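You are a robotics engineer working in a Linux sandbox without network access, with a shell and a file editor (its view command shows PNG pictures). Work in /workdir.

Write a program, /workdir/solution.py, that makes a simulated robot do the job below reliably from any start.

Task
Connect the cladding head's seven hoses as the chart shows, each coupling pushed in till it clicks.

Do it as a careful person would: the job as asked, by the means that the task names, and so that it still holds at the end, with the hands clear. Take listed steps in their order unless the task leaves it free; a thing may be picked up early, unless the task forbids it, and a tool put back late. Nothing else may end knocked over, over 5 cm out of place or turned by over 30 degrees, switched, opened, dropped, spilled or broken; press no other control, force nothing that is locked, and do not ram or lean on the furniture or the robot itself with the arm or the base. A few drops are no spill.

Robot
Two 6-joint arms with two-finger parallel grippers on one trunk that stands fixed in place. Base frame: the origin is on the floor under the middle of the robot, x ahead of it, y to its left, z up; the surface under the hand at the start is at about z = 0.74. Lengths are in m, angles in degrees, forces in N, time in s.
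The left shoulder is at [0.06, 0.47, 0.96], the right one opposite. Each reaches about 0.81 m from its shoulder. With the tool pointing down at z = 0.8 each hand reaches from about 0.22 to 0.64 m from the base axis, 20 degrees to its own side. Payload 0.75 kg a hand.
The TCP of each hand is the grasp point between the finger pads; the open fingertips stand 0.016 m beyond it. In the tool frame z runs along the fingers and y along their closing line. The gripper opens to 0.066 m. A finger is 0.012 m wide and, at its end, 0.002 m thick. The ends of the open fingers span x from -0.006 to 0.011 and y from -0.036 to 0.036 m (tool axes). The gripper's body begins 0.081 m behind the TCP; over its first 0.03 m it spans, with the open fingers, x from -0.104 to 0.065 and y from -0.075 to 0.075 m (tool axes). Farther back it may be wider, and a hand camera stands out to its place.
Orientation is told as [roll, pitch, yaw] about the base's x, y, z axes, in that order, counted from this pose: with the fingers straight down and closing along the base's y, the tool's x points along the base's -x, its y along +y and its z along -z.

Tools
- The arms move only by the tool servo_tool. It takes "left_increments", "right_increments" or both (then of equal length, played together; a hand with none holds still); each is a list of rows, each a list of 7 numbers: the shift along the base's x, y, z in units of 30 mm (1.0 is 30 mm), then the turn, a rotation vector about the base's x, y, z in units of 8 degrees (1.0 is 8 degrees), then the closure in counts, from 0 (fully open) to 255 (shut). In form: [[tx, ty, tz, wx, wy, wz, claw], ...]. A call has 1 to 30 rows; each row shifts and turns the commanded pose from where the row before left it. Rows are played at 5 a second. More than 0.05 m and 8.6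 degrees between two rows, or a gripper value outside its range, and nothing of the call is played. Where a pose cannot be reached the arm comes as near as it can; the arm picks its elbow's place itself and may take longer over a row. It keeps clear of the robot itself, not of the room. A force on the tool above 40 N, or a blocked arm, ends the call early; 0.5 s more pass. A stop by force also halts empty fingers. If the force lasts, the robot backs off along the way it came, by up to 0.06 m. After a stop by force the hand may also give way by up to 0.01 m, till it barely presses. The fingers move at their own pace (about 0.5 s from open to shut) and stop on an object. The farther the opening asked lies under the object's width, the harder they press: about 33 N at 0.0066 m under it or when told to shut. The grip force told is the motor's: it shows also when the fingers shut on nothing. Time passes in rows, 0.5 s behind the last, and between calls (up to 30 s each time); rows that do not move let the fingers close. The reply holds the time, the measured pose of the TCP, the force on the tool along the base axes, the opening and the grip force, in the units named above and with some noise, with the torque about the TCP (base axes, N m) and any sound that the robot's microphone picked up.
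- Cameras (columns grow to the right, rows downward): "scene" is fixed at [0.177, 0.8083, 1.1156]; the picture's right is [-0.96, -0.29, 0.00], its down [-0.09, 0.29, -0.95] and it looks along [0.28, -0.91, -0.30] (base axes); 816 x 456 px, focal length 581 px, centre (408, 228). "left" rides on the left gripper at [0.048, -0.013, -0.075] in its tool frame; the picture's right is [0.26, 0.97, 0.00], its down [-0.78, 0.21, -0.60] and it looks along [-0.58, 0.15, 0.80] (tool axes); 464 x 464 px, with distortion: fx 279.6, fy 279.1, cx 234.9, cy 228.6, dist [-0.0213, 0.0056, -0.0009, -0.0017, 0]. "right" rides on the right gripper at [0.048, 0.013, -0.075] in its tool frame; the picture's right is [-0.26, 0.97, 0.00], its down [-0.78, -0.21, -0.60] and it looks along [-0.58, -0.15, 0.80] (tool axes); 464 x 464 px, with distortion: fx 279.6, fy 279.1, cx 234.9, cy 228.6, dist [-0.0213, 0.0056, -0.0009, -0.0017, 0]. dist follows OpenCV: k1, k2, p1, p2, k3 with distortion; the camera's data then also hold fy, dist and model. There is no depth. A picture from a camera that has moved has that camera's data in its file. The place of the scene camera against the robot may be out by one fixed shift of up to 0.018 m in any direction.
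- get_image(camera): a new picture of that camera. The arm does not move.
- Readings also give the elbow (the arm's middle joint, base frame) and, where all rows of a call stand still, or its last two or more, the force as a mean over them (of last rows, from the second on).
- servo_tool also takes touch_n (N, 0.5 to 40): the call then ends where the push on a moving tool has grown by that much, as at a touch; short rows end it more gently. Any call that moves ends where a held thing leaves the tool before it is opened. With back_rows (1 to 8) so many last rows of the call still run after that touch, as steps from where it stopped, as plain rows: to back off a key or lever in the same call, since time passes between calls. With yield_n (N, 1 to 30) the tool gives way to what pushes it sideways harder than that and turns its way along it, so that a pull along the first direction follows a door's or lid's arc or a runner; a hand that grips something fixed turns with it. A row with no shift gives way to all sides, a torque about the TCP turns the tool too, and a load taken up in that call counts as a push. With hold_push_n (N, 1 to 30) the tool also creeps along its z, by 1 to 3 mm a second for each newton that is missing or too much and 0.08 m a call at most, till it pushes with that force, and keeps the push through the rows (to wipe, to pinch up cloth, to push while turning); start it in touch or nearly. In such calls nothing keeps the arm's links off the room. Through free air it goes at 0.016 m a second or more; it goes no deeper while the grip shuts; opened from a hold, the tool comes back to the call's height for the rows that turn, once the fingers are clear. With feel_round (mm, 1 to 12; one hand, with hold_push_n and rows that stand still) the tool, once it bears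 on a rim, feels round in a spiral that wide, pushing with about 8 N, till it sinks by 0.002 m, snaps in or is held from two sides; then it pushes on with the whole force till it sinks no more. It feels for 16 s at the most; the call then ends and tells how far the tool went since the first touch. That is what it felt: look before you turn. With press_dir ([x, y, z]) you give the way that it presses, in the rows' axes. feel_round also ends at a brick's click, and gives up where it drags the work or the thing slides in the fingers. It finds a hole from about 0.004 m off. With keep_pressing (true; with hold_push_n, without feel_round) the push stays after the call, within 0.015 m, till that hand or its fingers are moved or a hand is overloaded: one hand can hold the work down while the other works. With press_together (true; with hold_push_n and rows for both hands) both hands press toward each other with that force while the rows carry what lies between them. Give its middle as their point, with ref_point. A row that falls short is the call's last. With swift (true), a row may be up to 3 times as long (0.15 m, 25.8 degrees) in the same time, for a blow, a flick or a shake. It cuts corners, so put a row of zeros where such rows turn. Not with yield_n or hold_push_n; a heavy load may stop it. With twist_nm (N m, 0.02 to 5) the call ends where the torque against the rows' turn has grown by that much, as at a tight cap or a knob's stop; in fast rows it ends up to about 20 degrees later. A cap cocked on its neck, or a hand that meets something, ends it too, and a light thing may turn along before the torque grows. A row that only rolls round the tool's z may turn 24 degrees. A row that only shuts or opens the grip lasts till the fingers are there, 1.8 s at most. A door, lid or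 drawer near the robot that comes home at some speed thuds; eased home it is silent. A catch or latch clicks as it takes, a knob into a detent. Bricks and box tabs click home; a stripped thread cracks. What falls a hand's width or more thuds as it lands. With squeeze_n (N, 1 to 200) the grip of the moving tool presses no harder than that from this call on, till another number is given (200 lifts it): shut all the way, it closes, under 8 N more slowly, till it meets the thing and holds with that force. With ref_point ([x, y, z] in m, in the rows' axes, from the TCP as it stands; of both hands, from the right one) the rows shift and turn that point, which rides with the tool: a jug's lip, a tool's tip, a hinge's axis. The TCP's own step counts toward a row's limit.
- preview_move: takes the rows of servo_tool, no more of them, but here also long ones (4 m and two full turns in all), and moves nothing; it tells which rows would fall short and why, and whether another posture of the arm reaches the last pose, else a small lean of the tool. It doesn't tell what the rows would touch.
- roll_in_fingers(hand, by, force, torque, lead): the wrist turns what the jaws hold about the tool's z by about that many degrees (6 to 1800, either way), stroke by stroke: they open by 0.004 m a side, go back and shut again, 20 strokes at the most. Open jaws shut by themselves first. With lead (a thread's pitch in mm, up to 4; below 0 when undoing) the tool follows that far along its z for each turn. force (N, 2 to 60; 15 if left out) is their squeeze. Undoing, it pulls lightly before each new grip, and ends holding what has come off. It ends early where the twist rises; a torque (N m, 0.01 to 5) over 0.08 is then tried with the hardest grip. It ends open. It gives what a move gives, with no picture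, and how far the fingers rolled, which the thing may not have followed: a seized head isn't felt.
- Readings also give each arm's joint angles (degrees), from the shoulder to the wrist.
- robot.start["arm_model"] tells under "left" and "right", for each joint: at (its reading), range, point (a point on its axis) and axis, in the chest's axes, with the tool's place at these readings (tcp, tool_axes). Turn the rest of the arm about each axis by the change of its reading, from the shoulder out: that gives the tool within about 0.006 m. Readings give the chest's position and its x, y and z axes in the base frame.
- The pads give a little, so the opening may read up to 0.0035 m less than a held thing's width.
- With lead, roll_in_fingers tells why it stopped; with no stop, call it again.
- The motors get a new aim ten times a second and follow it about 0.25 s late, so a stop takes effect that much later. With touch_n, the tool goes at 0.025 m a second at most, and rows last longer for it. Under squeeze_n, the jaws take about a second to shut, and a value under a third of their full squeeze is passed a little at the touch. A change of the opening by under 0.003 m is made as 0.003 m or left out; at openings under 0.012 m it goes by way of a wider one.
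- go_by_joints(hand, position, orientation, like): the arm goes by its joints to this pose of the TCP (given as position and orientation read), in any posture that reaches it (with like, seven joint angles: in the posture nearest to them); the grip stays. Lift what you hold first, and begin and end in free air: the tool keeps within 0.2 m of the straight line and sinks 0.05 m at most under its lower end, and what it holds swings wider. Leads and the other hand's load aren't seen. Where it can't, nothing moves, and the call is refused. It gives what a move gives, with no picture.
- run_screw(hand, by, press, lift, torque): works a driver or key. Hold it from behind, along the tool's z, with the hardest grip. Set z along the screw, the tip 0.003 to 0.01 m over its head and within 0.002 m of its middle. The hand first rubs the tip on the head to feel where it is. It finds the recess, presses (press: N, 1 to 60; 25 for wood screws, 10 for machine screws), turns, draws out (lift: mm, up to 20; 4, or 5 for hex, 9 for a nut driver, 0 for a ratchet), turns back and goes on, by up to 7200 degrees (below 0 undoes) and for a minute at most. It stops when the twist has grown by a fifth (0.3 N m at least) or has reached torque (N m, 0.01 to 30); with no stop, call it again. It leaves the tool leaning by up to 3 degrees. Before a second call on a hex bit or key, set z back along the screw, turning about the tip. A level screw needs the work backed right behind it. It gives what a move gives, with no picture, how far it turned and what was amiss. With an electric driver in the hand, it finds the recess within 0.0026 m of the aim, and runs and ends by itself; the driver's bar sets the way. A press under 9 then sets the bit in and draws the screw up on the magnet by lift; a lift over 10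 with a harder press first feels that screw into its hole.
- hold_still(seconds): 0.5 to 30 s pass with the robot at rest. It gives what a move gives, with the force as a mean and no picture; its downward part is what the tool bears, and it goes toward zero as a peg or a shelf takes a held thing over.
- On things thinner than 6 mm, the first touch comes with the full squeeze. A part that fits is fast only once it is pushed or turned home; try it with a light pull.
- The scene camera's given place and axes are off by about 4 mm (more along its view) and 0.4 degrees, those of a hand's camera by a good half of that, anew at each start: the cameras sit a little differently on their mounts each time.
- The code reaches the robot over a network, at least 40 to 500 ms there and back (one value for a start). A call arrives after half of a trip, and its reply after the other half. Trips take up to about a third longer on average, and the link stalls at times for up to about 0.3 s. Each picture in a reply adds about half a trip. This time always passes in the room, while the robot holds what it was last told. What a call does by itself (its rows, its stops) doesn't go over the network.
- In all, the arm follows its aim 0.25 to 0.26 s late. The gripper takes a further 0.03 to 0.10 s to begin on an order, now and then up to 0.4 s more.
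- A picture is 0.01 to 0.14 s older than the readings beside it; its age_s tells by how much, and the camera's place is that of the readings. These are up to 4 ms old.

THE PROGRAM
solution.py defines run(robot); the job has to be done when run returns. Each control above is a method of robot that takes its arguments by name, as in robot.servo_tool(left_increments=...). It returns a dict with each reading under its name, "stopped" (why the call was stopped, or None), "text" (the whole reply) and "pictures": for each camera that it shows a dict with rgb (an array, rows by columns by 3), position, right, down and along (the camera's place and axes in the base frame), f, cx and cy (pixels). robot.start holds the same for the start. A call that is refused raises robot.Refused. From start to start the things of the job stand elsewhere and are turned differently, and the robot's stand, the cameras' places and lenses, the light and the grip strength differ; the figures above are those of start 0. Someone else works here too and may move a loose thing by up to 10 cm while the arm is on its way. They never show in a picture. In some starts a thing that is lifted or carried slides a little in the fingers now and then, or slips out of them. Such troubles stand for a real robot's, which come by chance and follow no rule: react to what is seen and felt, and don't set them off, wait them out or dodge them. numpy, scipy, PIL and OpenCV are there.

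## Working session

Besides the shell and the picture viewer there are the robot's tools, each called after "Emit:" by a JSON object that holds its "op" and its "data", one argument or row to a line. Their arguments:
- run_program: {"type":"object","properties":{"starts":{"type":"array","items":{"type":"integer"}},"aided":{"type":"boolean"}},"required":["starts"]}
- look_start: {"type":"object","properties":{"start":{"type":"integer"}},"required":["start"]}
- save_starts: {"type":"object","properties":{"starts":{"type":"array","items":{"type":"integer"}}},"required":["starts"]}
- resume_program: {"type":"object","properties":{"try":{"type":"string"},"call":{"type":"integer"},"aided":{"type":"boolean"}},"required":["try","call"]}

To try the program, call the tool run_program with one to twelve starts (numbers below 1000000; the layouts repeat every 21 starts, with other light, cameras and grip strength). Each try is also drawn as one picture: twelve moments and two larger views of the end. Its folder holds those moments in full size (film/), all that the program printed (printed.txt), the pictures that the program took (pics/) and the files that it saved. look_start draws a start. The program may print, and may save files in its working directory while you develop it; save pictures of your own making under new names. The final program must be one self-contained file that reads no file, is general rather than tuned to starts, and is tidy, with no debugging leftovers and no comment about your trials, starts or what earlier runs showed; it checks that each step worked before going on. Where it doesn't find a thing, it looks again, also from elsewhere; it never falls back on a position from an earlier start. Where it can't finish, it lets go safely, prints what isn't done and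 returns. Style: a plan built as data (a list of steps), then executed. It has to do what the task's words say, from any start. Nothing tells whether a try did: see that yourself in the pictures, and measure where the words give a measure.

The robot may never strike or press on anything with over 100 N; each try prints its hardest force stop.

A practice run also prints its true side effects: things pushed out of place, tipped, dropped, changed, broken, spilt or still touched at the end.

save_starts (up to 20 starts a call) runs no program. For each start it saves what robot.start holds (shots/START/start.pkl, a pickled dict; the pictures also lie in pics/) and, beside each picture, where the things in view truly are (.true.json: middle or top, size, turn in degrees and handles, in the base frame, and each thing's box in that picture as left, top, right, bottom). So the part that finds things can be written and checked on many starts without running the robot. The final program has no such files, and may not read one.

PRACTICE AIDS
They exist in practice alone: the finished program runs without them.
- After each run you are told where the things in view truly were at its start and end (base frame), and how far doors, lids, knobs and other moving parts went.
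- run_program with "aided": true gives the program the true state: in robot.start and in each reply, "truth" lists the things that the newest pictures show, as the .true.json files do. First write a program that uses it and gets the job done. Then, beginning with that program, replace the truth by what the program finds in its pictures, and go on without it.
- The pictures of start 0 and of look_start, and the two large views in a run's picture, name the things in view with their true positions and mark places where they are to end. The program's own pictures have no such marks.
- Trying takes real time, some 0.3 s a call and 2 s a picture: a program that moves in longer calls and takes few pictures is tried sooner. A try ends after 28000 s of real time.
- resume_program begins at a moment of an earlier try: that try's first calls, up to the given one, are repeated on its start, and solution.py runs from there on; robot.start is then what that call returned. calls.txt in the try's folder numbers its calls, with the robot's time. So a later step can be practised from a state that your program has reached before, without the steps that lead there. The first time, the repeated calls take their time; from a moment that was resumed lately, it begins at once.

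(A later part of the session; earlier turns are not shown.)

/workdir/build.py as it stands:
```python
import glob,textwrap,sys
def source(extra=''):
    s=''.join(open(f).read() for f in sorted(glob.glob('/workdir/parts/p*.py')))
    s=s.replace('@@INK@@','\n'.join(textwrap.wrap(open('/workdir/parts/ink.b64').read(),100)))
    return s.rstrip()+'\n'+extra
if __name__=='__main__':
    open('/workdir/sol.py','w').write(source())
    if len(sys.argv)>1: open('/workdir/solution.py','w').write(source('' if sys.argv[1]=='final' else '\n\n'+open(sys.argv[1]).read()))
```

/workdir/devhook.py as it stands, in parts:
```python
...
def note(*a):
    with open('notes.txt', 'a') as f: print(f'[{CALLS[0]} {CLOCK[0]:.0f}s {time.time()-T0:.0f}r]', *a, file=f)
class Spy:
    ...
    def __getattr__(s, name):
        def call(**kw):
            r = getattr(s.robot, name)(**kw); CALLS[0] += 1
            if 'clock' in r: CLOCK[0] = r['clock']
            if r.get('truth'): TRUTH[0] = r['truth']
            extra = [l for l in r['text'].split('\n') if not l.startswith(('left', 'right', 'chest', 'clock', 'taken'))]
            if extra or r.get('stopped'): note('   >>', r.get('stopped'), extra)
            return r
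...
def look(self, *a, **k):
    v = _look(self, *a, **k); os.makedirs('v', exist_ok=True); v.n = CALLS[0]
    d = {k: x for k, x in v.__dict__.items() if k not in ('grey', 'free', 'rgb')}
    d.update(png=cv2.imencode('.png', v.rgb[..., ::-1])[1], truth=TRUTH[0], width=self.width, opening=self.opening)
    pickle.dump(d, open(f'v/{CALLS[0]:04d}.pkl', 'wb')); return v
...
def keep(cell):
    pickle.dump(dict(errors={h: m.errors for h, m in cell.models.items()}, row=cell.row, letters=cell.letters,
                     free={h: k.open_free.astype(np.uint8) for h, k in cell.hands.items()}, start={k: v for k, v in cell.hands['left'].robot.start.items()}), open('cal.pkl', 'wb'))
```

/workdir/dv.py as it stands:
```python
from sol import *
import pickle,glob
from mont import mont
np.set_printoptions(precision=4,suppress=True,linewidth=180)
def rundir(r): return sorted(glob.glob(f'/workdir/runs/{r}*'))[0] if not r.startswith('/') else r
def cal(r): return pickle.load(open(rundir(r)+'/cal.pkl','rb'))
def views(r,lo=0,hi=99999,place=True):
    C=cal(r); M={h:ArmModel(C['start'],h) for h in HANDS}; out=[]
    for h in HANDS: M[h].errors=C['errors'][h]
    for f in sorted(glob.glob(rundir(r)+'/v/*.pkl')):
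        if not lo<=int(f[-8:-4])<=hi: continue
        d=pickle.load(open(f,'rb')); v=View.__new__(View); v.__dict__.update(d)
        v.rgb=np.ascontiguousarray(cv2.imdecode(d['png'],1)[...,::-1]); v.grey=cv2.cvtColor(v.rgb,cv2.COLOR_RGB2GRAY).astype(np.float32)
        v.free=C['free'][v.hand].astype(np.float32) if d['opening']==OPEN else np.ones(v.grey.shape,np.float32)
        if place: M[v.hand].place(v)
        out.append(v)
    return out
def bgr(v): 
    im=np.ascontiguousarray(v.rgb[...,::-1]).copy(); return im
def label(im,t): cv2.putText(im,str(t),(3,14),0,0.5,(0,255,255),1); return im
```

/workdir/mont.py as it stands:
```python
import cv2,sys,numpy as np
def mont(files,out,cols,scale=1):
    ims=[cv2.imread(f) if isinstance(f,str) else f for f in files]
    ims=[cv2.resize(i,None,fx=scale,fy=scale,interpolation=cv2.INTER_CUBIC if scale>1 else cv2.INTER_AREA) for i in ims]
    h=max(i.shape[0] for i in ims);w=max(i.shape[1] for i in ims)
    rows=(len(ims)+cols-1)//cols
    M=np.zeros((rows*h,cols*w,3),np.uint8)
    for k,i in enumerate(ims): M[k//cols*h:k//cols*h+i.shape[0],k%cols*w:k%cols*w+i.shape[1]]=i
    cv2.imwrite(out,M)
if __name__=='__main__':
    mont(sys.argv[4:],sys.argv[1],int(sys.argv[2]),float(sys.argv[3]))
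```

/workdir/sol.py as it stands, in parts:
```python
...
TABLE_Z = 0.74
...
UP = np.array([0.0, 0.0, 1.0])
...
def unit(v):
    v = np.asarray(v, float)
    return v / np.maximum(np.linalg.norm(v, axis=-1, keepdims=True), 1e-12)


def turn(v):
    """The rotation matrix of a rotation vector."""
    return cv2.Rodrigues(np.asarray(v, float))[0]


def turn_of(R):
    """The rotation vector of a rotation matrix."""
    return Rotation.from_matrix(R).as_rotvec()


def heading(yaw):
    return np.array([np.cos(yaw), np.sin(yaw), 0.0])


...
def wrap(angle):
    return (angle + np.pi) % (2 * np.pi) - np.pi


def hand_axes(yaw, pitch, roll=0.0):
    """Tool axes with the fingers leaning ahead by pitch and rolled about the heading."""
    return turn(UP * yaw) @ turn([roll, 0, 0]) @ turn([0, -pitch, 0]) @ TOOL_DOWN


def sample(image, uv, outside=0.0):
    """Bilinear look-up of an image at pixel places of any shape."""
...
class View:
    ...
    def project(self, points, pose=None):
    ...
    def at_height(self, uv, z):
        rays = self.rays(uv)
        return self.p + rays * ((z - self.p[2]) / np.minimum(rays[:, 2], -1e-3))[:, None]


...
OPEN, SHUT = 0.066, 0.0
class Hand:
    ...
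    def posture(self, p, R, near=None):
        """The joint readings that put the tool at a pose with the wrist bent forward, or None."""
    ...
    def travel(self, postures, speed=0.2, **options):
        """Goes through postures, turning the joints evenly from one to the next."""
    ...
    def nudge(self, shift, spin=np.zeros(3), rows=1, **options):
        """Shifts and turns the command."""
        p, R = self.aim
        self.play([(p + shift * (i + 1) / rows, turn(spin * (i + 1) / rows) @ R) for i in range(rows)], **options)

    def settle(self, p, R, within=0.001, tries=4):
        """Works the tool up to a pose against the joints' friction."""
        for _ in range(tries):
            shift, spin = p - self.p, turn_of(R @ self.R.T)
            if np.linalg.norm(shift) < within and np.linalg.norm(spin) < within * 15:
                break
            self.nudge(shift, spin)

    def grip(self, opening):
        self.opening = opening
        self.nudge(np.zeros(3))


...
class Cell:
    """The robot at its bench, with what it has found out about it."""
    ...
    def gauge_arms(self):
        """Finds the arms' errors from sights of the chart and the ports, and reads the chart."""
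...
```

View /workdir/start0/pics/000_scene.png

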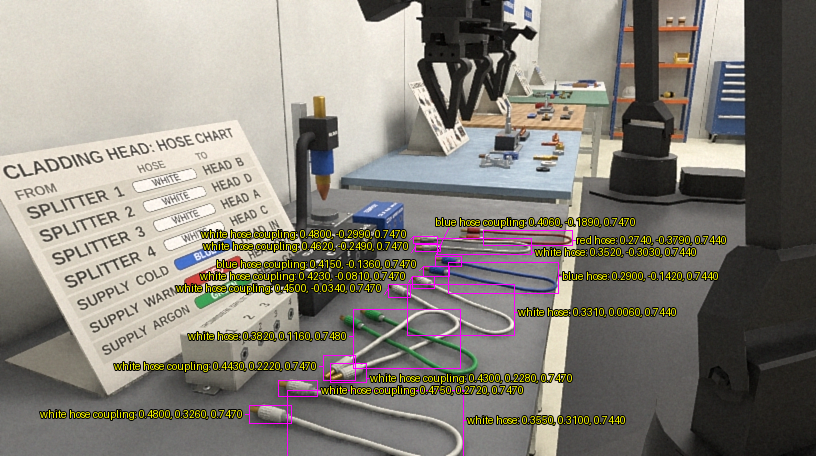

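```bash
cd /workdir; cat runs/006_start0/notes.txt | cut -c1-220 | head -120; ls runs/006_start0 runs/006_start0/v; cat t_blk.py t_blk2.py t_blk3.py
```

```text
[30 40s 36r] gauge 14 [7, 6] seen 14 holes 44 bad [0.2285 0.5887 0.9878] row [ 0.5455  0.2673 -0.0067] ['B', 'D', 'A', 'C']
[30 40s 36r]    [ 0.73 -0.01  0.06 -0.54 -2.23 -2.78] [-1.7  0.5  1.9] [ 0.2   0.36  0.04 -0.02  0.01  0.3   0.05]
[30 40s 36r]    [-0.69  0.04 -0.02  0.94 -0.14 -1.61] [-3.4  1.5  0.1] [-0.34  0.26 -0.04 -0.02  0.02  0.21  0.11]
[33 52s 43r] hover [0.4702 0.3248 0.8122] F [0.4 0.8 0.3] w 0.0661 q [ 21.  21. 116. -12.  26.  29.] lag [ 0.7  0.4 -5. ]
[36 54s 45r] low [0.4708 0.3253 0.7625] F [-0.1  0.7  0.9] w 0.03 q [ 21.  29. 116. -19.  19.  37.] lag [-0.1 -1.4 -2.9]
[39 57s 47r]    >> stopped in row 1 (left hand): the force on the tool passed its limit at 44 N (the readings are from after the stop); the commanded pose is now the measured one ['stops so far: 1, the hardest at 44 N', 
[40 58s 47r]    >> None ['stops so far: 1, the hardest at 44 N']
[40 58s 47r] down [0.4703 0.3246 0.759 ] F [-7.4  4.  10.1] w 0.0297 q [ 22.  29. 116. -20.  19.  39.] lag [ 0.9  0.4 -4. ]
[40 58s 47r] err [-0.0008 -0.0003  0.004 ]
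[42 60s 49r]    >> None ['stops so far: 1, the hardest at 44 N']
[42 60s 49r] shut [0.4709 0.3251 0.759 ] F [-4.1  2.   7.5] w 0.0126 q [ 21.  29. 116. -20.  18.  39.] lag [ 0.3  0.  -4. ]
[44 61s 51r]    >> None ['stops so far: 1, the hardest at 44 N']
[44 61s 51r] up [0.4682 0.3266 0.8044] F [ 0.2  0.4 -2.9] w 0.0126 q [ 21.  22. 115. -13.  27.  31.] lag [ 2.1 -1.2  7.4]
[46 61s 53r] truth {'name': 'white hose coupling', 'centre': [0.477, 0.328, 0.793], 'size': [0.014, 0.014, 0.042], 'yaw': -95.0, 'tilt': 88, 'foot_top_z': [0.785, 0.801]} in tool [-0.0045  0.0021  0.0136]
[47 63s 55r]    >> None ['stops so far: 1, the hardest at 44 N']
[48 63s 56r] 0.9 {'name': 'white hose coupling', 'centre': [0.46, 0.334, 0.883], 'size': [0.014, 0.014, 0.042], 'yaw': -90.0, 'tilt': 89, 'foot_top_z': [0.875, 0.89]} {'name': 'white hose coupling', 'centre': [0.476, 0.2
[49 65s 58r]    >> None ['stops so far: 1, the hardest at 44 N']
[50 65s 59r] 1.0 {'name': 'white hose coupling', 'centre': [0.462, 0.332, 0.985], 'size': [0.014, 0.014, 0.042], 'yaw': -90.0, 'tilt': 89, 'foot_top_z': [0.977, 0.992]} {'name': 'white hose coupling', 'centre': [0.441, 0
[51 67s 61r]    >> None ['stops so far: 1, the hardest at 44 N']
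[52 67s 62r] 1.1 {'name': 'white hose coupling', 'centre': [0.466, 0.331, 1.085], 'size': [0.014, 0.014, 0.042], 'yaw': -90.0, 'tilt': 89, 'foot_top_z': [1.077, 1.092]} {'name': 'white hose coupling', 'centre': [0.353, 0
[53 68s 64r]    >> None ['stops so far: 1, the hardest at 44 N']
[54 68s 65r] 1.2 {'name': 'white hose coupling', 'centre': [0.463, 0.332, 1.195], 'size': [0.014, 0.014, 0.042], 'yaw': -90.0, 'tilt': 91, 'foot_top_z': [1.187, 1.202]} {'name': 'white hose coupling', 'centre': [0.335, 0
[55 72s 69r]    >> None ['stops so far: 1, the hardest at 44 N']
[56 72s 70r] 1.0 {'name': 'white hose coupling', 'centre': [0.462, 0.333, 0.99], 'size': [0.014, 0.014, 0.042], 'yaw': -90.0, 'tilt': 90, 'foot_top_z': [0.983, 0.998]} {'name': 'white hose coupling', 'centre': [0.387, 0.
[57 74s 73r]    >> None ['stops so far: 1, the hardest at 44 N']
[58 74s 74r] 0.85 {'name': 'white hose coupling', 'centre': [0.461, 0.334, 0.849], 'size': [0.014, 0.014, 0.042], 'yaw': -90.0, 'tilt': 91, 'foot_top_z': [0.841, 0.856]} {'name': 'white hose coupling', 'centre': [0.462, 
[59 76s 76r]    >> None ['stops so far: 1, the hardest at 44 N']
[59 76s 76r] front [0.4782 0.2679 0.7884] F [-1.9  0.4  1.3] w 0.0126 q [ 29.  29. 107. -21.  30.  50.] lag [ 3.8 -0.1 -2.1]
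[61 78s 79r]    >> None ['stops so far: 1, the hardest at 44 N']
[61 78s 79r] d 0.02 [0.4951 0.2679 0.7855] F [-3.   1.8  0.2] w 0.0126 q [ 28.  31. 104. -20.  30.  48.] lag [ 2.5 -0.4 -1.9]
[61 78s 79r]     err [-18.6   0.4   0. ] [-0.  -0.4 -0.1]
[63 79s 81r]    >> None ['stops so far: 1, the hardest at 44 N']
[63 79s 81r] d 0.012 [0.5015 0.2676 0.7857] F [-2.6  1.8 -0.1] w 0.0126 q [ 28.  32. 102. -19.  31.  47.] lag [ 2.7 -0.3 -2.1]
[63 79s 81r]     err [-12.1   0.1   0.2] [-0.1 -0.3  0.2]
[65 80s 84r]    >> None ['stops so far: 1, the hardest at 44 N']
[65 80s 84r] d 0.006 [0.5077 0.2683 0.7855] F [-2.7  0.9  0.1] w 0.0126 q [ 27.  33. 101. -18.  32.  45.] lag [ 2.8 -1.  -2. ]
[65 80s 84r]     err [-5.9  0.8 -0. ] [0.  0.  0.2]
[67 81s 86r]    >> None ['stops so far: 1, the hardest at 44 N']
[67 81s 86r] d 0.002 [0.5089 0.2672 0.784 ] F [-3.2  1.3  0. ] w 0.0126 q [ 27.  34. 100. -17.  33.  44.] lag [ 5.6 -0.6 -0.6]
[67 81s 86r]     err [-4.7 -0.3 -1.5] [ 0.2  0.5 -0. ]
[69 83s 89r]    >> None ['stops so far: 1, the hardest at 44 N']
[69 83s 89r] d -0.002 [0.5092 0.2659 0.7818] F [-13.7   2.5   3.8] w 0.0126 q [ 27.  34.  99. -17.  33.  44.] lag [12.1  1.   3.1]
[69 83s 89r]     err [-4.5 -1.6 -3.7] [ 0.2  1.  -0.1]
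[71 84s 91r]    >> None ['stops so far: 1, the hardest at 44 N']
[71 84s 91r] d -0.006 [0.5101 0.2651 0.7778] F [-20.2   6.1   1.5] w 0.0126 q [ 27.  35.  98. -17.  34.  44.] lag [21.6  3.4 10.8]
[71 84s 91r]     err [-3.5 -2.4 -7.7] [ 0.5  1.4 -0.1]
[73 85s 94r]    >> None ['stops so far: 1, the hardest at 44 N']
[73 85s 94r] d -0.01 [0.519  0.2642 0.7815] F [-25.9   6.4   1.5] w 0.0126 q [ 27.  35.  96. -16.  35.  42.] lag [26.4  6.7 14.9]
[73 85s 94r]     err [ 5.3 -3.3 -4. ] [ 0.4  1.1 -0.3]
[75 86s 96r]    >> None ['stops so far: 1, the hardest at 44 N']
[75 86s 96r] d -0.014 [0.5229 0.2642 0.7817] F [-26.2   5.1  -0.5] w 0.0129 q [ 27.  36.  96. -16.  34.  42.] lag [31.1  9.9 18.7]
[75 86s 96r]     err [ 9.2 -3.3 -3.8] [ 0.3  0.7 -0.4]
[77 88s 98r]    >> None ['stops so far: 1, the hardest at 44 N']
[77 88s 98r] push [0.533  0.2629 0.7848] F [-23.4   5.1  -0.2] w 0.0126 q [ 26.  36.  94. -16.  34.  41.] lag [27.  11.  15.8]
[77 88s 98r]     err [19.3 -4.6 -0.7] [ 0.1 -0.2 -1.1]
[78 89s 100r]    >> None ['stops so far: 1, the hardest at 44 N']
[78 89s 100r] push [0.5381 0.2629 0.785 ] F [-28.2   5.3   4.8] w 0.0056 q [ 26.  37.  93. -15.  35.  40.] lag [27.9 11.1 15.6]
[78 89s 100r]     err [24.5 -4.6 -0.4] [-0.1 -0.2 -0.6]
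[79 90s 101r]    >> None ['stops so far: 1, the hardest at 44 N']
[79 90s 101r] push [0.5386 0.2615 0.783 ] F [-36.    8.    8.5] w 0.0056 q [ 26.  38.  92. -15.  36.  40.] lag [33.5 12.6 17.6]
[79 90s 101r]     err [25.  -6.  -2.5] [-0.   0.7  0. ]
[80 91s 103r]    >> stopped in row 1 (left hand): the force on the tool passed its limit at 52 N (the readings are from after the stop); the commanded pose is now the measured one ['stops so far: 2, the hardest at 52 N',
[80 91s 103r] push [0.5378 0.2611 0.7826] F [-2.2  0.5  1.7] w 0.0056 q [ 26.  38.  91. -14.  37.  40.] lag [0. 0. 0.]
[80 91s 103r]     err [24.2 -6.4 -2.9] [0.  1.1 0.2]
[82 91s 105r] truth {'name': 'white hose coupling', 'centre': [0.516, 0.265, 0.765], 'size': [0.014, 0.014, 0.042], 'yaw': -91.0, 'tilt': 90, 'foot_top_z': [0.757, 0.773]} port [0.5455 0.2673 0.7775]
[83 92s 106r]    >> None ['stops so far: 2, the hardest at 52 N']
[84 93s 107r]    >> None ['stops so far: 2, the hardest at 52 N']
[84 93s 107r] open [0.5376 0.2601 0.7822] F [ 0.6 -0.2 -0.1] w 0.0297 q [ 26.  38.  92. -14.  37.  40.] lag [0.2 1.  0.4]
[85 94s 108r]    >> None ['stops so far: 2, the hardest at 52 N']
[86 96s 108r]    >> None ['stops so far: 2, the hardest at 52 N']
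[88 96s 110r] truth {'name': 'white hose coupling', 'centre': [0.511, 0.29, 0.747], 'size': [0.014, 0.014, 0.042], 'yaw': -91.0, 'tilt': 90, 'foot_top_z': [0.74, 0.754]}
[89 98s 111r]    >> None ['stops so far: 2, the hardest at 52 N']
runs/006_start0:
cal.pkl
calls.txt
film
film.png
notes.txt
pics
printed.txt
solution.py
v

runs/006_start0/v:
0003.pkl
0005.pkl
0007.pkl
0009.pkl
0011.pkl
0013.pkl
0015.pkl
0018.pkl
0020.pkl
0022.pkl
0024.pkl
0026.pkl
0028.pkl
0030.pkl
0034.pkl
0041.pkl
0043.pkl
0045.pkl
0060.pkl
0062.pkl
0064.pkl
0066.pkl
0068.pkl
0070.pkl
0072.pkl
0074.pkl
0076.pkl
0081.pkl
0087.pkl
from sol import *
import pickle
np.set_printoptions(precision=4,suppress=True,linewidth=160)
def load(run):
    M,V,S,place,T=pickle.load(open(f'tmp/cal_{run}.pkl','rb'))
    for h in HANDS:
        mx=np.percentile([v.grey for v in V if v.hand==h],85,axis=0); m=(mx<75).astype(np.uint8)
        m=cv2.dilate(m,np.ones((5,5)))
        for v in V:
            if v.hand==h: v.free=1-m.astype(np.float32)
    return M,V,S,place,T
def mosaic(V,X,power=4,normal=UP):
    A=0;B=0
    for v in V:
        uv=v.project(X); d=np.linalg.norm(X-v.p,axis=-1); c=np.clip((v.p-X)@normal/d,0,1)
        w=(sample(v.free,uv)>0.99)*(c/d**2)**power; A=A+sample(v.rgb.astype(np.float32),uv)*w[...,None]; B=B+w
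    return (A/(B[...,None]+1e-9))
if __name__=='__main__':
    M,V,S,place,T=load('005_start0')
    out=[]
    for z,xs in ((0.747,(0.64,0.36)),(0.79,(0.68,0.52))):
        y,x=np.meshgrid(np.arange(0.38,-0.36,-0.0005),np.arange(*xs,-0.0005)); X=np.stack([x,y,0*x+z],-1)
        im=np.ascontiguousarray(mosaic(V,X)[...,::-1]).astype(np.uint8)
        if z<0.75:
            for t in T:
                if 'coupling' in t['name']:
                    for s in (-.021,0,.021):
                        c=t['centre']+heading(np.radians(t['yaw']+90))*s; cv2.circle(im,(round((0.38-c[1])*2000),round((0.64-c[0])*2000)),2,(0,0,255),-1)
        out.append(im)
    cv2.imwrite('tmp/a.png',np.vstack(out[::-1]))
from t_blk import *
def brass(v):
    f=v.rgb.astype(np.float32); r,g,b=f[...,0],f[...,1],f[...,2]
    m=((r-b>0.38*r)&(g>0.55*r)&(g<0.92*r)&(r>50)&(v.free>0)).astype(np.uint8)
    n,l,st,c=cv2.connectedComponentsWithStats(m); return c[1:][st[1:,4]>8]
def tri(L):
    A=sum(np.eye(3)-np.outer(d,d) for p,d in L); return np.linalg.solve(A,sum((np.eye(3)-np.outer(d,d))@p for p,d in L))
for run in ['005_start0','005_start21','005_start5','005_start2']:
    M,V,S,place,T=load(run); B=[brass(v) for v in V]; D=[]
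    for t in T:
        if 'coupling' in t['name'] and t['tilt']==90:
            a=heading(np.radians(t['yaw']+90)); a=a*np.sign(a[0]); c=t['centre']+a*0.017; L=[]
            for v,b in zip(V,B):
                if len(b) and v.p[2]>0.88:
                    P=v.at_height(b,0.75); d=np.linalg.norm(P-c-[0,0,0.003],axis=1); i=d.argmin()
                    if d[i]<0.008: L.append((v.p,v.rays(b[i])[0]))
            if len(L)>5: D.append(tri(L)-c)
    print(run,len(D),(np.mean(D,0)*1000).round(1),(np.std(D,0)*1000).round(1))
M,V,S,place,T=load('005_start0')
out=[]
for x0 in (0.539,):
  for y0,y1 in ((0.31,-0.04),(-0.04,-0.39)):
    y,z=np.meshgrid(np.arange(y0,y1,-0.00025)[:1400],np.arange(0.82,0.735,-0.00025)); X=np.stack([0*y+x0,y,z],-1)
    im=np.ascontiguousarray(mosaic(V,X,6,np.array([-1.,0,0]))[...,::-1]).astype(np.uint8); out.append(im)
cv2.imwrite('tmp/a.png',np.vstack(out))
from t_blk import *
def tri(L):
    A=sum(np.eye(3)-np.outer(d,d) for p,d in L); return np.linalg.solve(A,sum((np.eye(3)-np.outer(d,d))@p for p,d in L))
yy,xx=np.mgrid[-12:13,-12:13]*0.0005
tp=cv2.GaussianBlur((np.hypot(xx,yy)>0.0034).astype(np.float32),(0,0),1.2)
for run in ['005_start0','005_start21','005_start5','005_start2']:
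    M,V,S,place,T=load(run); hits=[]
    for v in V:
        y,z=np.meshgrid(np.arange(0.55,-0.45,-0.0005),np.arange(0.83,0.73,-0.0005)); X=np.stack([0*y+0.55,y,z],-1); uv=v.project(X)
        f=sample(v.grey,uv); ok=cv2.erode((sample(v.free,uv)>0.99).astype(np.uint8),np.ones((25,25)))[12:-12,12:-12]
        m=cv2.matchTemplate(f,tp,cv2.TM_CCOEFF_NORMED)*ok
        for j,i in zip(*np.nonzero((m>0.8)&(m==cv2.dilate(m,np.ones((15,15)))))):
            if 1<=j<m.shape[0]-1 and 1<=i<m.shape[1]-1:
                dx,dy,_=peak(m[j-1:j+2,i-1:i+2].copy()); P=np.array([0.55,0.55-(i-1+dx+12)*0.0005,0.83-(j-1+dy+12)*0.0005])
                if np.linalg.norm(P-v.p)<0.33: hits.append((v.p,unit(P-v.p),v.hand))
    O=np.array([h[0] for h in hits]); D=np.array([h[1] for h in hits]); left=np.ones(len(O),bool); ports=[]
    y,x,z=np.meshgrid(np.arange(0.55,-0.45,-0.001),np.arange(0.53,0.59,0.001),np.arange(0.768,0.782,0.002)); G=np.stack([x,y,z],-1).reshape(-1,3)
    dist=lambda P:np.linalg.norm(np.cross(P-O,D),axis=1)
    vote=np.array([np.exp(-np.sum(np.cross(G-o,d)**2,1)/2/0.001**2).astype(np.float16) for o,d in zip(O,D)])
    for k in range(14):
        s=vote[left].sum(0,dtype=np.float32); P=G[s.argmax()]
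        for _ in range(3): m=left&(dist(P)<0.0015); P=tri(list(zip(O[m],D[m]))) if m.sum()>1 else P
        ports.append([*P,m.sum(),dist(P)[m].mean()*1000]); left&=dist(P)>0.003
    ports=np.array(sorted(ports,key=lambda p:-p[1])); print(run); print(ports[:,0],'\n',ports[:,1],'\n',np.diff(ports[:,1]),'\n',ports[:,2],'\n',ports[:,3],ports[:,4].round(1))
```

```bash
cd /workdir; python3 -c "
from dv import *
V=views('006',34,70)
mont([label(bgr(v),v.n) for v in V if v.n in (34,41,43,45,60,66)],'tmp/a.png',3,1)
print([ (v.n,v.rgb.shape) for v in V])
"; cat runs/006_start0/printed.txt | head; head -c 1500 runs/006_start0/calls.txt
```

```text
[(34, (464, 464, 3)), (41, (464, 464, 3)), (43, (464, 464, 3)), (45, (464, 464, 3)), (60, (464, 464, 3)), (62, (464, 464, 3)), (64, (464, 464, 3)), (66, (464, 464, 3)), (68, (464, 464, 3)), (70, (464, 464, 3))]
1 1.9 s servo_tool
2 3.7 s servo_tool
3 3.9 s get_image
4 6.2 s servo_tool
5 6.4 s get_image
6 9.1 s servo_tool
7 9.3 s get_image
8 11.9 s servo_tool
9 12.2 s get_image
10 14.6 s servo_tool
11 14.8 s get_image
12 17.4 s servo_tool
13 17.6 s get_image
14 20.0 s servo_tool
15 20.2 s get_image
16 22.6 s servo_tool
17 24.7 s servo_tool
18 24.9 s get_image
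19 27.0 s servo_tool
20 27.2 s get_image
21 29.8 s servo_tool
22 30.0 s get_image
23 32.5 s servo_tool
24 32.7 s get_image
25 35.3 s servo_tool
26 35.5 s get_image
27 38.1 s servo_tool
28 38.2 s get_image
29 40.5 s servo_tool
30 40.8 s get_image
31 48.7 s servo_tool
32 49.0 s get_image
33 51.6 s servo_tool
34 51.8 s get_image
35 53.0 s servo_tool
36 54.1 s servo_tool
37 55.1 s servo_tool
38 56.1 s servo_tool
39 57.3 s servo_tool
40 58.2 s servo_tool
41 58.4 s get_image
42 59.7 s servo_tool
43 59.9 s get_image
44 61.1 s servo_tool
45 61.4 s get_image
46 61.7 s get_image
47 63.2 s servo_tool
48 63.4 s get_image
49 65.1 s servo_tool
50 65.3 s get_image
51 66.8 s servo_tool
52 67.0 s get_image
53 68.4 s servo_tool
54 68.7 s get_image
55 71.9 s servo_tool
56 72.1 s get_image
57 74.5 s servo_tool
58 74.7 s get_image
59 76.2 s servo_tool
60 76.4 s get_image
61 77.5 s servo_tool
62 77.8 s get_image
63 78.8 s servo_tool
64 79.1 s get_image
65 80.1 s servo_tool
66 80.3 s get_image
67 81.4 s servo_tool
68 81.7 s get_image
69 82.8 s servo_tool
70 83.0 s get_image
71 84.0 s servo_tool
72 84.3 s get_image
73 85.3 s servo_tool
74 85.5 s get_im
```

View /workdir/tmp/a.png

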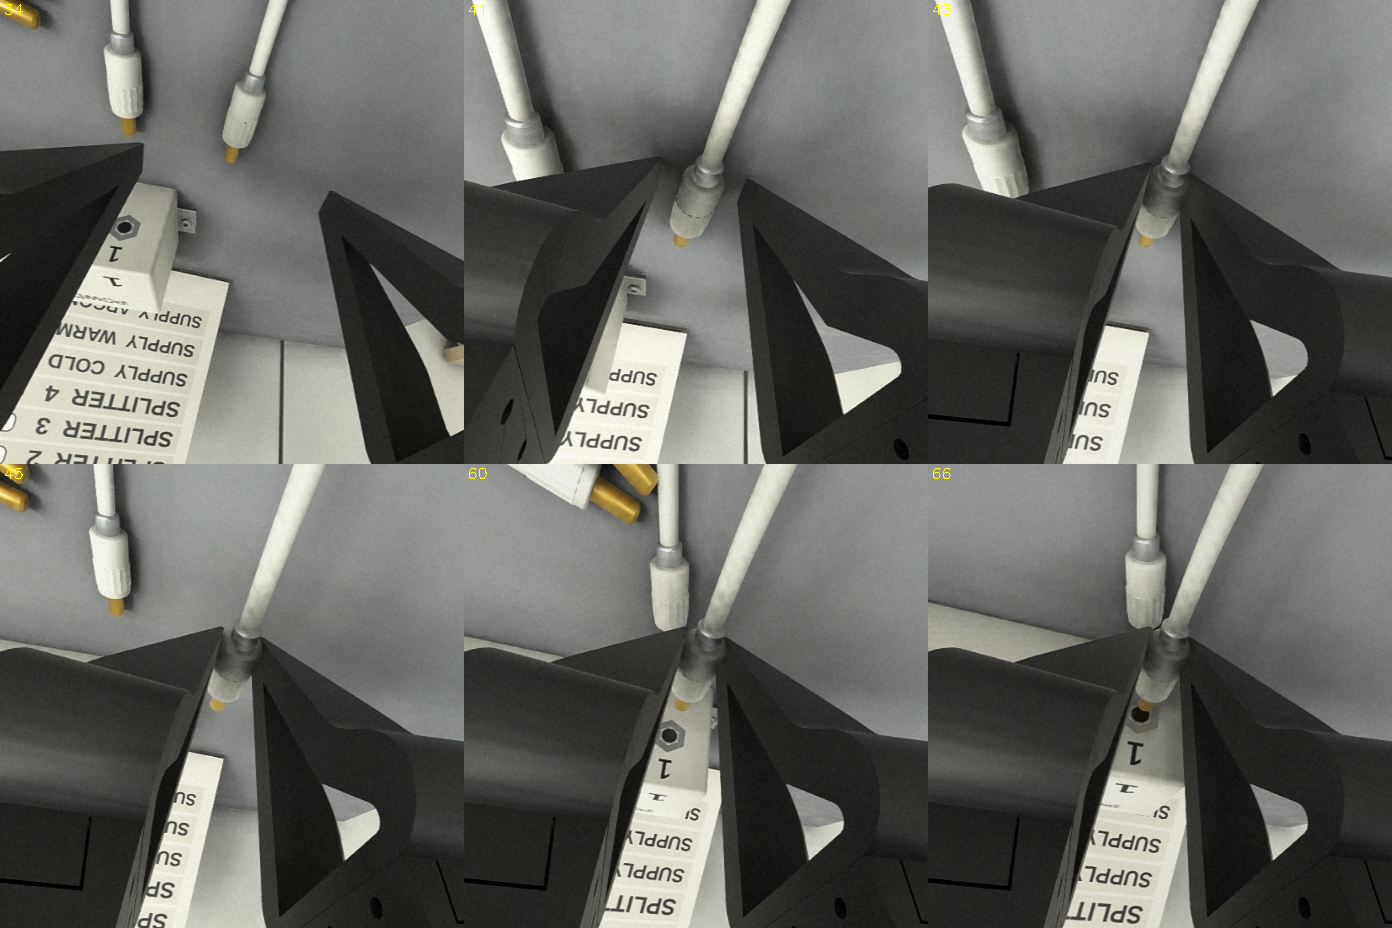

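```bash
cd /workdir; ls shots | tr '\n' ' '; python3 -c "
from mont import *
import glob,os
ims=[]
for s in sorted(os.listdir('shots'),key=int):
    f=glob.glob(f'shots/{s}/pics/*left.png')[0]
    im=cv2.imread(f)[:300]; cv2.putText(im,s,(5,40),0,1.3,(0,255,255),3); ims.append(im)
mont(ims,'tmp/a.png',6,0.55)
"
```

```text
0 1 10 1001 105 11 12 126 13 14 147 15 16 168 17 18 189 19 2 20 21 210 22 231 252 3 4 42 5 5003 6 63 7 8 84 9 
```

View /workdir/tmp/a.png

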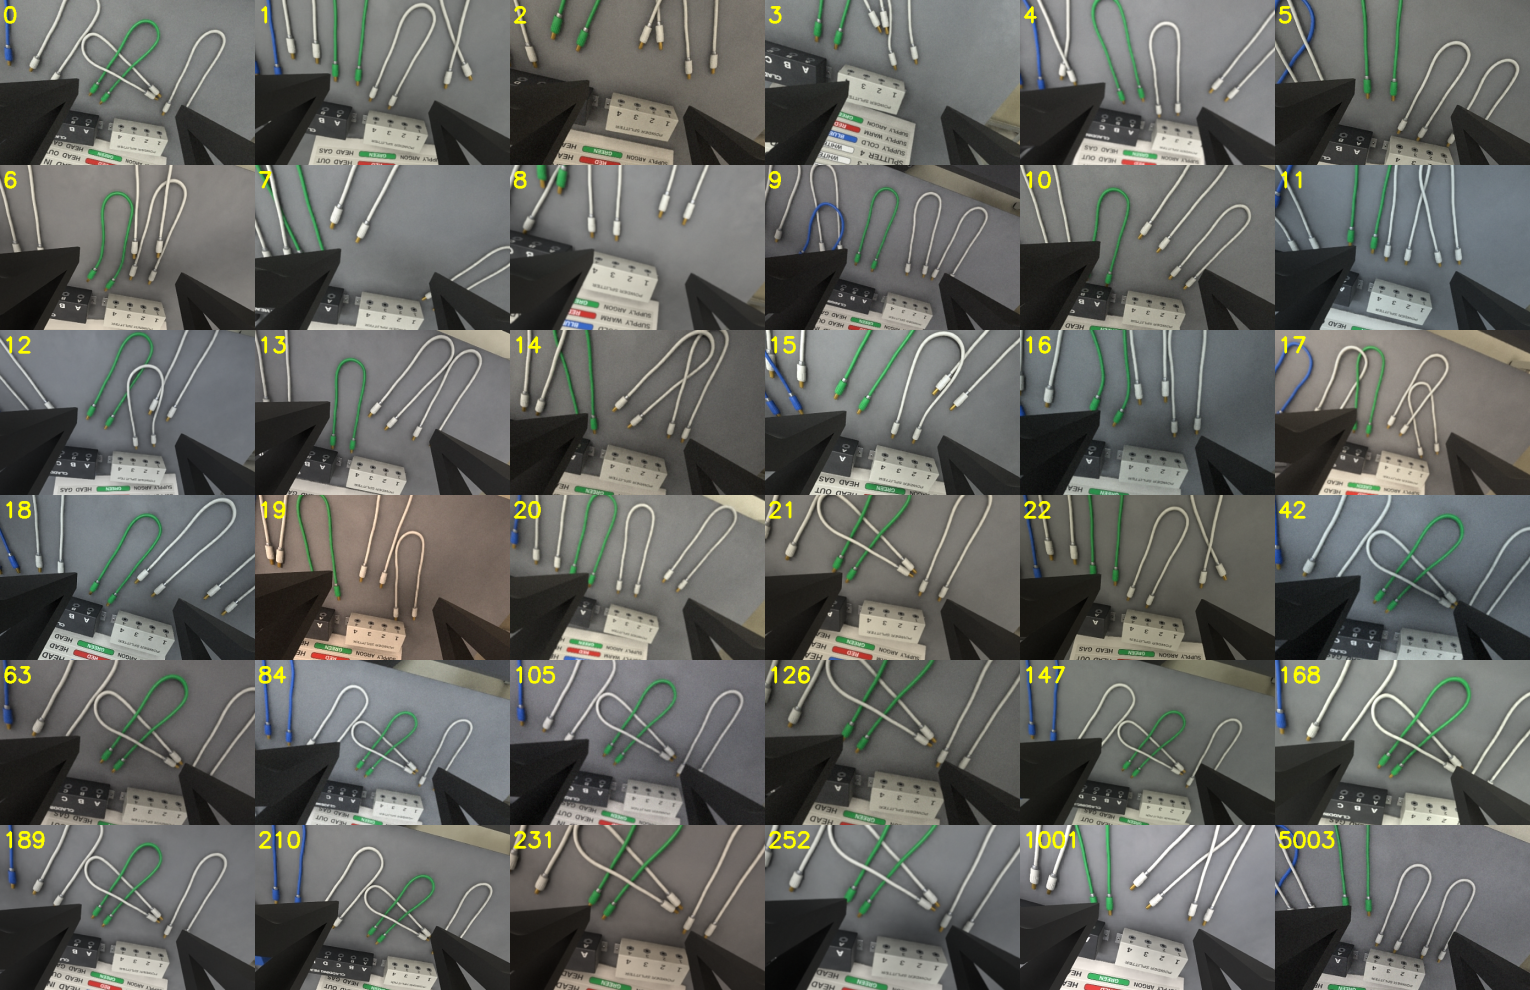

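```bash
cd /workdir; python3 -c "
from dv import *
V=views('006',34,45)
T=[t for t in V[0].truth if 'coupling' in t['name']]
print(T[:2])
out=[]
for v,k in ((V[0],0),(V[0],1),(V[1],0),(V[2],0),(V[3],1)):
    t=T[k]; a=heading(np.radians(t['yaw']+90)); b=np.cross(UP,a); c=np.array(t['centre'])+[0.0025,-0.002,0.0]
    s,u=np.meshgrid(np.arange(-0.04,0.04,0.0001),np.arange(0.012,-0.012,-0.0001))
    im=sample(bgr(v),v.project(c+s[...,None]*a+u[...,None]*b)).copy()
    for m in range(-35,40,5): cv2.line(im,(400+m*10,0),(400+m*10,25 if m%10==0 else 12),(0,0,255),1)
    for m in range(-10,11,5): cv2.line(im,(0,120+m*10),(20,120+m*10),(0,0,255),1)
    d=unit(c-v.p); label(im,f'{v.n} ray {np.degrees(np.arctan2(d@a,-d[2])):.0f} dist {np.linalg.norm(c-v.p):.3f}')
    out.append(im)
mont(out,'tmp/a.png',2)
"
```

```text
[{'name': 'white hose coupling', 'centre': [0.48, 0.326, 0.747], 'size': [0.014, 0.014, 0.042], 'yaw': -95.0, 'tilt': 90, 'foot_top_z': [0.74, 0.754]}, {'name': 'white hose coupling', 'centre': [0.475, 0.272, 0.747], 'size': [0.014, 0.014, 0.042], 'yaw': -95.0, 'tilt': 90, 'foot_top_z': [0.74, 0.754]}]
```

View /workdir/tmp/a.png

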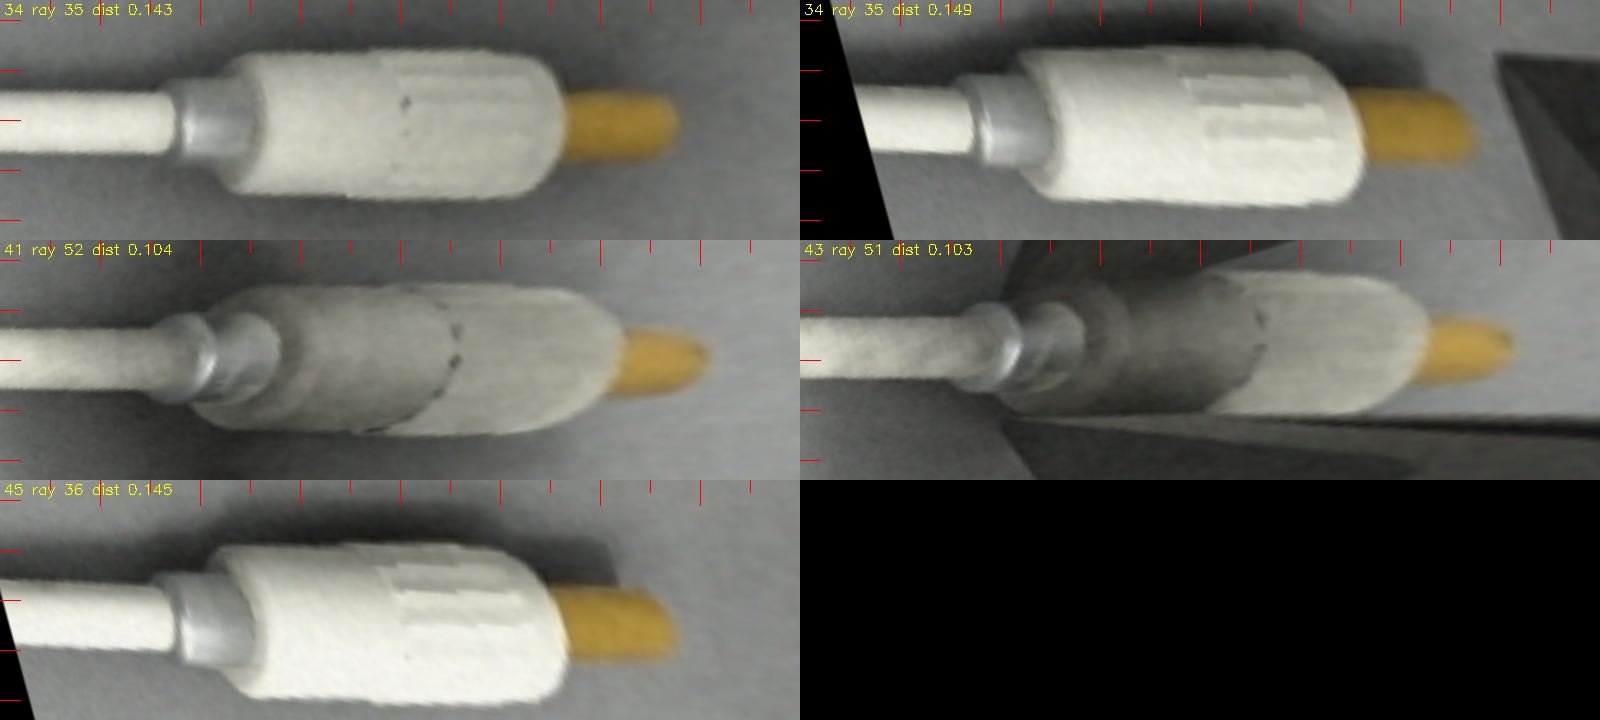

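```bash
cd /workdir; sed -i "s/'clock', 'taken'))\]/'clock', 'taken', 'stops so far'))]/" devhook.py
cat > explib.py <<'E'
exec(open('/workdir/devhook.py').read())
def brass_mask(v):
    f=v.rgb.astype(np.float32); r,g,b=f[...,0],f[...,1],f[...,2]
    return ((r-b>0.42*r)&(g>0.55*r)&(g<0.92*r)&(r>40)).astype(np.uint8)
def tip_seen(v,guess,a,z):
    n,l,st,c=cv2.connectedComponentsWithStats(brass_mask(v))
    i=1+np.argmin(np.linalg.norm(c[1:]-v.project(guess),axis=1)+1000*(st[1:,4]<15))
    uv=np.argwhere(l==i)[:,::-1].astype(float); P=v.at_height(uv,z); s=P@a; far=s>s.max()-0.006
    b=np.cross(UP,a); ray=unit(P[s.argmax()]-v.p); tan=(ray@a)/-ray[2]
    return a*(s.max()-0.0028*tan)+b*np.mean(P[far]@b)+UP*z
class X:
    def __init__(s,robot):
        s.robot=Spy(robot); s.cell=Cell(s.robot); s.cell.gauge_arms(); keep(s.cell); s.h=s.cell.call('left')
    def st(s,tag,goal=None):
        h=s.h; note(tag,h.p if goal is None else ((h.p-goal)*1000).round(1),'F',h.force,'w',h.width,'lag',((h.aim[0]-h.told[0])*1000).round(1), '' if goal is None else np.degrees(turn_of(h.R@s.R.T)).round(1))
    def coup(s,i):
        s.robot.get_image(camera='scene'); return [t for t in TRUTH[0] if 'coupling' in t['name']][i]
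    def pick(s,i,pitch,back=0.030):
        h=s.h; t=s.coup(i); yaw=wrap(np.radians(t['yaw']+90)); a=heading(yaw); s.pitch=np.radians(pitch); R=hand_axes(yaw,s.pitch)
        tip=np.array(t['centre'])+0.021*a+[0.004,0,0]
        drop=0.016*np.cos(s.pitch)+0.011*np.sin(s.pitch)+0.0008
        def tcp_of(tip): p=tip-back*a-a*np.tan(s.pitch)*(drop-0.007); p[2]=TABLE_Z+drop; return p
        h.opening=OPEN; h.travel([h.posture(tcp_of(tip)+UP*0.09,R),h.posture(tcp_of(tip)+UP*0.05,R)]); v=h.look()
        tip2=tip_seen(v,tip,a,0.7475); note('tip seen',tip2,tip2-tip); tcp=tcp_of(tip2)
        h.opening=0.03; h.travel([h.posture(tcp+UP*0.012,R)]); h.settle(tcp+UP*0.006,R,tries=2); h.nudge(tcp-h.p); s.R=R; s.st('down',tcp)
        h.grip(SHUT); s.st('shut',tcp); v=h.look(); a=unit(np.cross(h.R[:,1],UP)); tip=tip_seen(v,tip2,a,0.7475)
        s.tip=h.R.T@(tip-h.p); s.axis=h.R.T@a; note('in hand',s.tip,s.axis)
        h.travel([h.posture(tcp+UP*0.06,R)]); h.look()
    def front(s,name,off=(0,0)):
        h=s.h; s.a=a=heading(s.cell.row[2]); R=hand_axes(s.cell.row[2],s.pitch); ax=R@s.axis; R=turn(np.cross(ax,a))@R; s.R=R
        s.goal=goal=s.cell.ports[name]+np.array([0,*off])/1000-R@s.tip
        h.travel([h.posture(goal-0.03*a,R)])
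        for d in (0.016,0.009,0.004): h.nudge(goal-d*a-h.p,turn_of(R@h.R.T))
        s.st('front',goal); h.look()
E
cat > exp2.py <<'E'
exec(open('/workdir/explib.py').read())
def run(robot):
    x=X(robot); h=x.h
    x.pick(0,12); x.front('1')
    for k in range(18):
        h.nudge(x.a*0.003); x.st('push',x.goal)
        if k%3==0: h.look()
        if h.clicked or h.stopped: break
    h.look(); note(x.coup(0))
    h.nudge(h.told[0]-h.aim[0]); x.st('relax',x.goal); h.look()
    for k in range(14):
        h.nudge(-x.a*0.003); x.st('pull',x.goal)
        if (h.p-x.goal)@x.a<-0.002: break
    h.look(); note(x.coup(0))
E
python3 build.py exp2.py
```

```text
(no output)
```

Emit:
{"op": "run_program", "data": {
  "starts": [0],
  "aided": true
}}

```text
start 0: the program ran to its end; ended at 90 s after 83 calls; force stops 1, the hardest at 45 N; side effects: hs white a is still touched; picture: runs/007_start0/film.png
truly, at the start (base frame, m): white hose middle [0.355, 0.31, 0.744]; white hose coupling middle [0.48, 0.326, 0.747], turned -95.0 degrees; white hose coupling middle [0.475, 0.272, 0.747], turned -95.0 degrees; white hose middle [0.382, 0.116, 0.748]; white hose coupling middle [0.43, 0.228, 0.747], turned -33.0 degrees; white hose coupling middle [0.443, 0.222, 0.747], turned -21.0 degrees; white hose middle [0.331, 0.006, 0.744]; white hose coupling middle [0.45, -0.034, 0.747], turned -121.0 degrees; white hose coupling middle [0.423, -0.081, 0.747], turned -121.0 degrees; white hose middle [0.352, -0.303, 0.744]; white hose coupling middle [0.462, -0.249, 0.747], turned -70.0 degrees; white hose coupling middle [0.48, -0.299, 0.747], turned -70.0 degrees; blue hose middle [0.29, -0.142, 0.744]; blue hose coupling middle [0.415, -0.136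, 0.747], turned -100.0 degrees; blue hose coupling middle [0.406, -0.189, 0.747], turned -100.0 degrees; red hose middle [0.274, -0.379, 0.744]
truly, at the end (base frame, m): white hose middle [0.387, 0.256, 0.75]; white hose coupling middle [0.503, 0.272, 0.77], turned -90.0 degrees; white hose coupling middle [0.512, 0.268, 0.747], turned -77.0 degrees; white hose middle [0.383, 0.116, 0.748]; white hose coupling middle [0.43, 0.228, 0.747], turned -33.0 degrees; white hose coupling middle [0.443, 0.222, 0.747], turned -20.0 degrees; white hose middle [0.331, 0.006, 0.744]; white hose coupling middle [0.45, -0.034, 0.747], turned -121.0 degrees; white hose coupling middle [0.423, -0.081, 0.747], turned -121.0 degrees; white hose middle [0.352, -0.303, 0.744]; white hose coupling middle [0.462, -0.249, 0.747], turned -70.0 degrees; white hose coupling middle [0.48, -0.299, 0.747], turned -70.0 degrees; blue hose middle [0.29, -0.142, 0.744]; blue hose coupling middle [0.415, -0.136, 0.747], turned -100.0 degrees; blue hose coupling middle [0.406, -0.189, 0.747], turned -100.0 degrees; red hose middle [0.274, -0.379, 0.744]
```

```bash
cd /workdir; tail -n +4 runs/007_start0/notes.txt | cut -c1-200; python3 -c "
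from dv import *
V=views('007',33,100)
mont([label(bgr(v)[120:300,150:310].copy(),v.n) for v in V[1:]],'tmp/a.png',5,1.9)
"
```

```text
[34 52s 44r] tip seen [0.5067 0.3218 0.7475] [ 0.0017 -0.0024  0.0005]
[38 56s 46r] down [-1.3  0.4  0. ] F [-2.3  0.6  1.3] w 0.03 lag [ 4.8 -2.4 -0.8] [0.2 0.4 0. ]
[39 57s 47r] shut [ 0.1  0.4 -0. ] F [-2.6  1.3  1. ] w 0.0126 lag [ 3.4 -2.5 -0.7] [0.3 0.3 0.1]
[40 57s 48r] in hand [-0.0308  0.0007  0.0178] [-0.9793 -0.      0.2026]
[46 63s 57r] front [-4.1 -0.1  0.6] F [-2.9  1.5 -0.2] w 0.0126 lag [ 1.8  0.1 -1.6] [-0.1 -0.2 -0. ]
[48 64s 59r] push [-2.2 -0.3  0.2] F [-2.8  2.4 -0.3] w 0.0126 lag [ 3.   0.2 -1.2] [-0.   0.1 -0.2]
[50 65s 61r] push [ 2.  -0.5  0.6] F [-3.4  1.6 -1.1] w 0.0126 lag [ 1.8  0.4 -1.6] [-0.  -0.  -0.2]
[51 66s 62r] push [ 2.1 -0.7 -0.8] F [-8.5  3.3  3.9] w 0.0126 lag [ 4.7  0.6 -0.2] [ 0.2  0.5 -0. ]
[52 67s 63r] push [ 4.5 -0.8 -1. ] F [-8.8  3.1  2.6] w 0.0126 lag [ 5.3  0.7 -0. ] [ 0.2  0.6 -0.1]
[54 68s 65r] push [ 5.3 -1.2 -2.4] F [-10.3   3.9   2.4] w 0.0123 lag [7.6 1.1 1.3] [0.4 1.  0. ]
[55 69s 67r] push [ 6.  -1.2 -3.8] F [-13.4   4.7   5.1] w 0.0126 lag [9.9 1.  2.7] [0.4 1.3 0.1]
[56 70s 68r] push [ 6.4 -1.3 -4.4] F [-17.5   6.1   6.6] w 0.0126 lag [12.5  1.2  3.2] [0.6 1.9 0.3]
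[58 72s 70r] push [ 6.8 -1.4 -4.6] F [-20.1   7.    8.4] w 0.0126 lag [15.2  1.3  3.4] [0.8 2.2 0.3]
[59 72s 71r] push [ 9.2 -1.4 -5.7] F [-22.    7.4   8.4] w 0.0126 lag [15.8  1.3  4.4] [0.9 2.5 0.2]
[60 73s 72r] push [11.3 -1.4 -6.8] F [-21.3   6.5   8.4] w 0.0126 lag [16.7  1.3  5.5] [0.9 2.6 0.2]
[62 75s 74r] push [13.8 -1.5 -7.8] F [-21.7   8.2   6.5] w 0.0126 lag [17.2  1.4  6.5] [0.9 2.8 0.3]
[63 75s 75r] push [15.9 -1.5 -8.4] F [-22.1   7.4   6.7] w 0.0126 lag [18.1  1.3  7.1] [1.  2.9 0.3]
[64 76s 76r] push [21.9 -1.  -9. ] F [-22.3   6.9   3.9] w 0.0104 lag [15.2  0.8  7.8] [0.9 2.5 0. ]
[66 78s 79r] push [21.8 -1.  -8.9] F [-26.6   9.6   5.9] w 0.0104 lag [18.3  0.8  7.6] [1.1 2.9 0. ]
[67 79s 80r] push [21.7 -1.  -8.9] F [-34.   13.4  10.4] w 0.0104 lag [21.4  0.9  7.5] [ 1.2  3.5 -0. ]
[68 80s 82r]    >> stopped in row 1 (left hand): the force on the tool passed its limit at 45 N (the readings are from after the stop); the commanded pose is now the measured one ['stopped in row 1 (l
[68 80s 82r] push [20.9 -0.7 -8.4] F [-6.1  2.6  7.3] w 0.0104 lag [0. 0. 0.] [ 1.5  4.2 -0.1]
[71 80s 84r] {'name': 'white hose coupling', 'centre': [0.527, 0.27, 0.779], 'size': [0.014, 0.014, 0.042], 'yaw': -90.0, 'tilt': 88, 'foot_top_z': [0.77, 0.788]}
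[72 82s 85r] relax [20.7 -0.7 -8.3] F [-3.2  0.7  4. ] w 0.0104 lag [ 0.2  0.  -0.1] [ 1.5  4.2 -0.1]
[74 83s 87r] pull [20.5 -0.6 -8.9] F [ 3.6 -0.6  4.5] w 0.0104 lag [-2.7 -0.1  0.5] [ 1.2  3.8 -0. ]
[75 84s 88r] pull [20.2 -0.4 -9.2] F [ 7.8 -1.9  1.8] w 0.0104 lag [-5.4 -0.3  0.8] [ 1.1  3.6 -0.1]
[76 85s 89r] pull [18.2 -0.3 -9.3] F [ 7.9 -3.4  1.8] w 0.0104 lag [-6.4 -0.3  0.9] [ 1.2  3.5 -0.2]
[77 86s 91r] pull [ 10.2   0.9 -12.6] F [ 2.8 -1.5 -0.7] w 0.0104 lag [-1.4 -1.4  4.1] [ 1.5  4.4 -0. ]
[78 87s 92r] pull [  6.5   1.1 -15.6] F [ 3.9 -1.3 -1.3] w 0.0104 lag [-0.7 -1.6  7.1] [ 1.6  4.6 -0. ]
[79 88s 93r] pull [  3.9   1.5 -16.8] F [ 4.  -1.1 -0.9] w 0.0104 lag [-1.1 -2.   8.3] [1.5 4.7 0.1]
[80 89s 95r] pull [ -0.4   1.7 -16.9] F [ 3.4 -2.1 -1.6] w 0.0104 lag [ 0.2 -2.2  8.3] [1.5 4.8 0.1]
[81 90s 96r] pull [ -3.    1.4 -17. ] F [ 3.5 -2.7 -1.8] w 0.0104 lag [-0.2 -1.9  8.4] [1.6 4.8 0.1]
[83 90s 98r] {'name': 'white hose coupling', 'centre': [0.503, 0.272, 0.77], 'size': [0.014, 0.014, 0.042], 'yaw': -90.0, 'tilt': 89, 'foot_top_z': [0.762, 0.779]}
```

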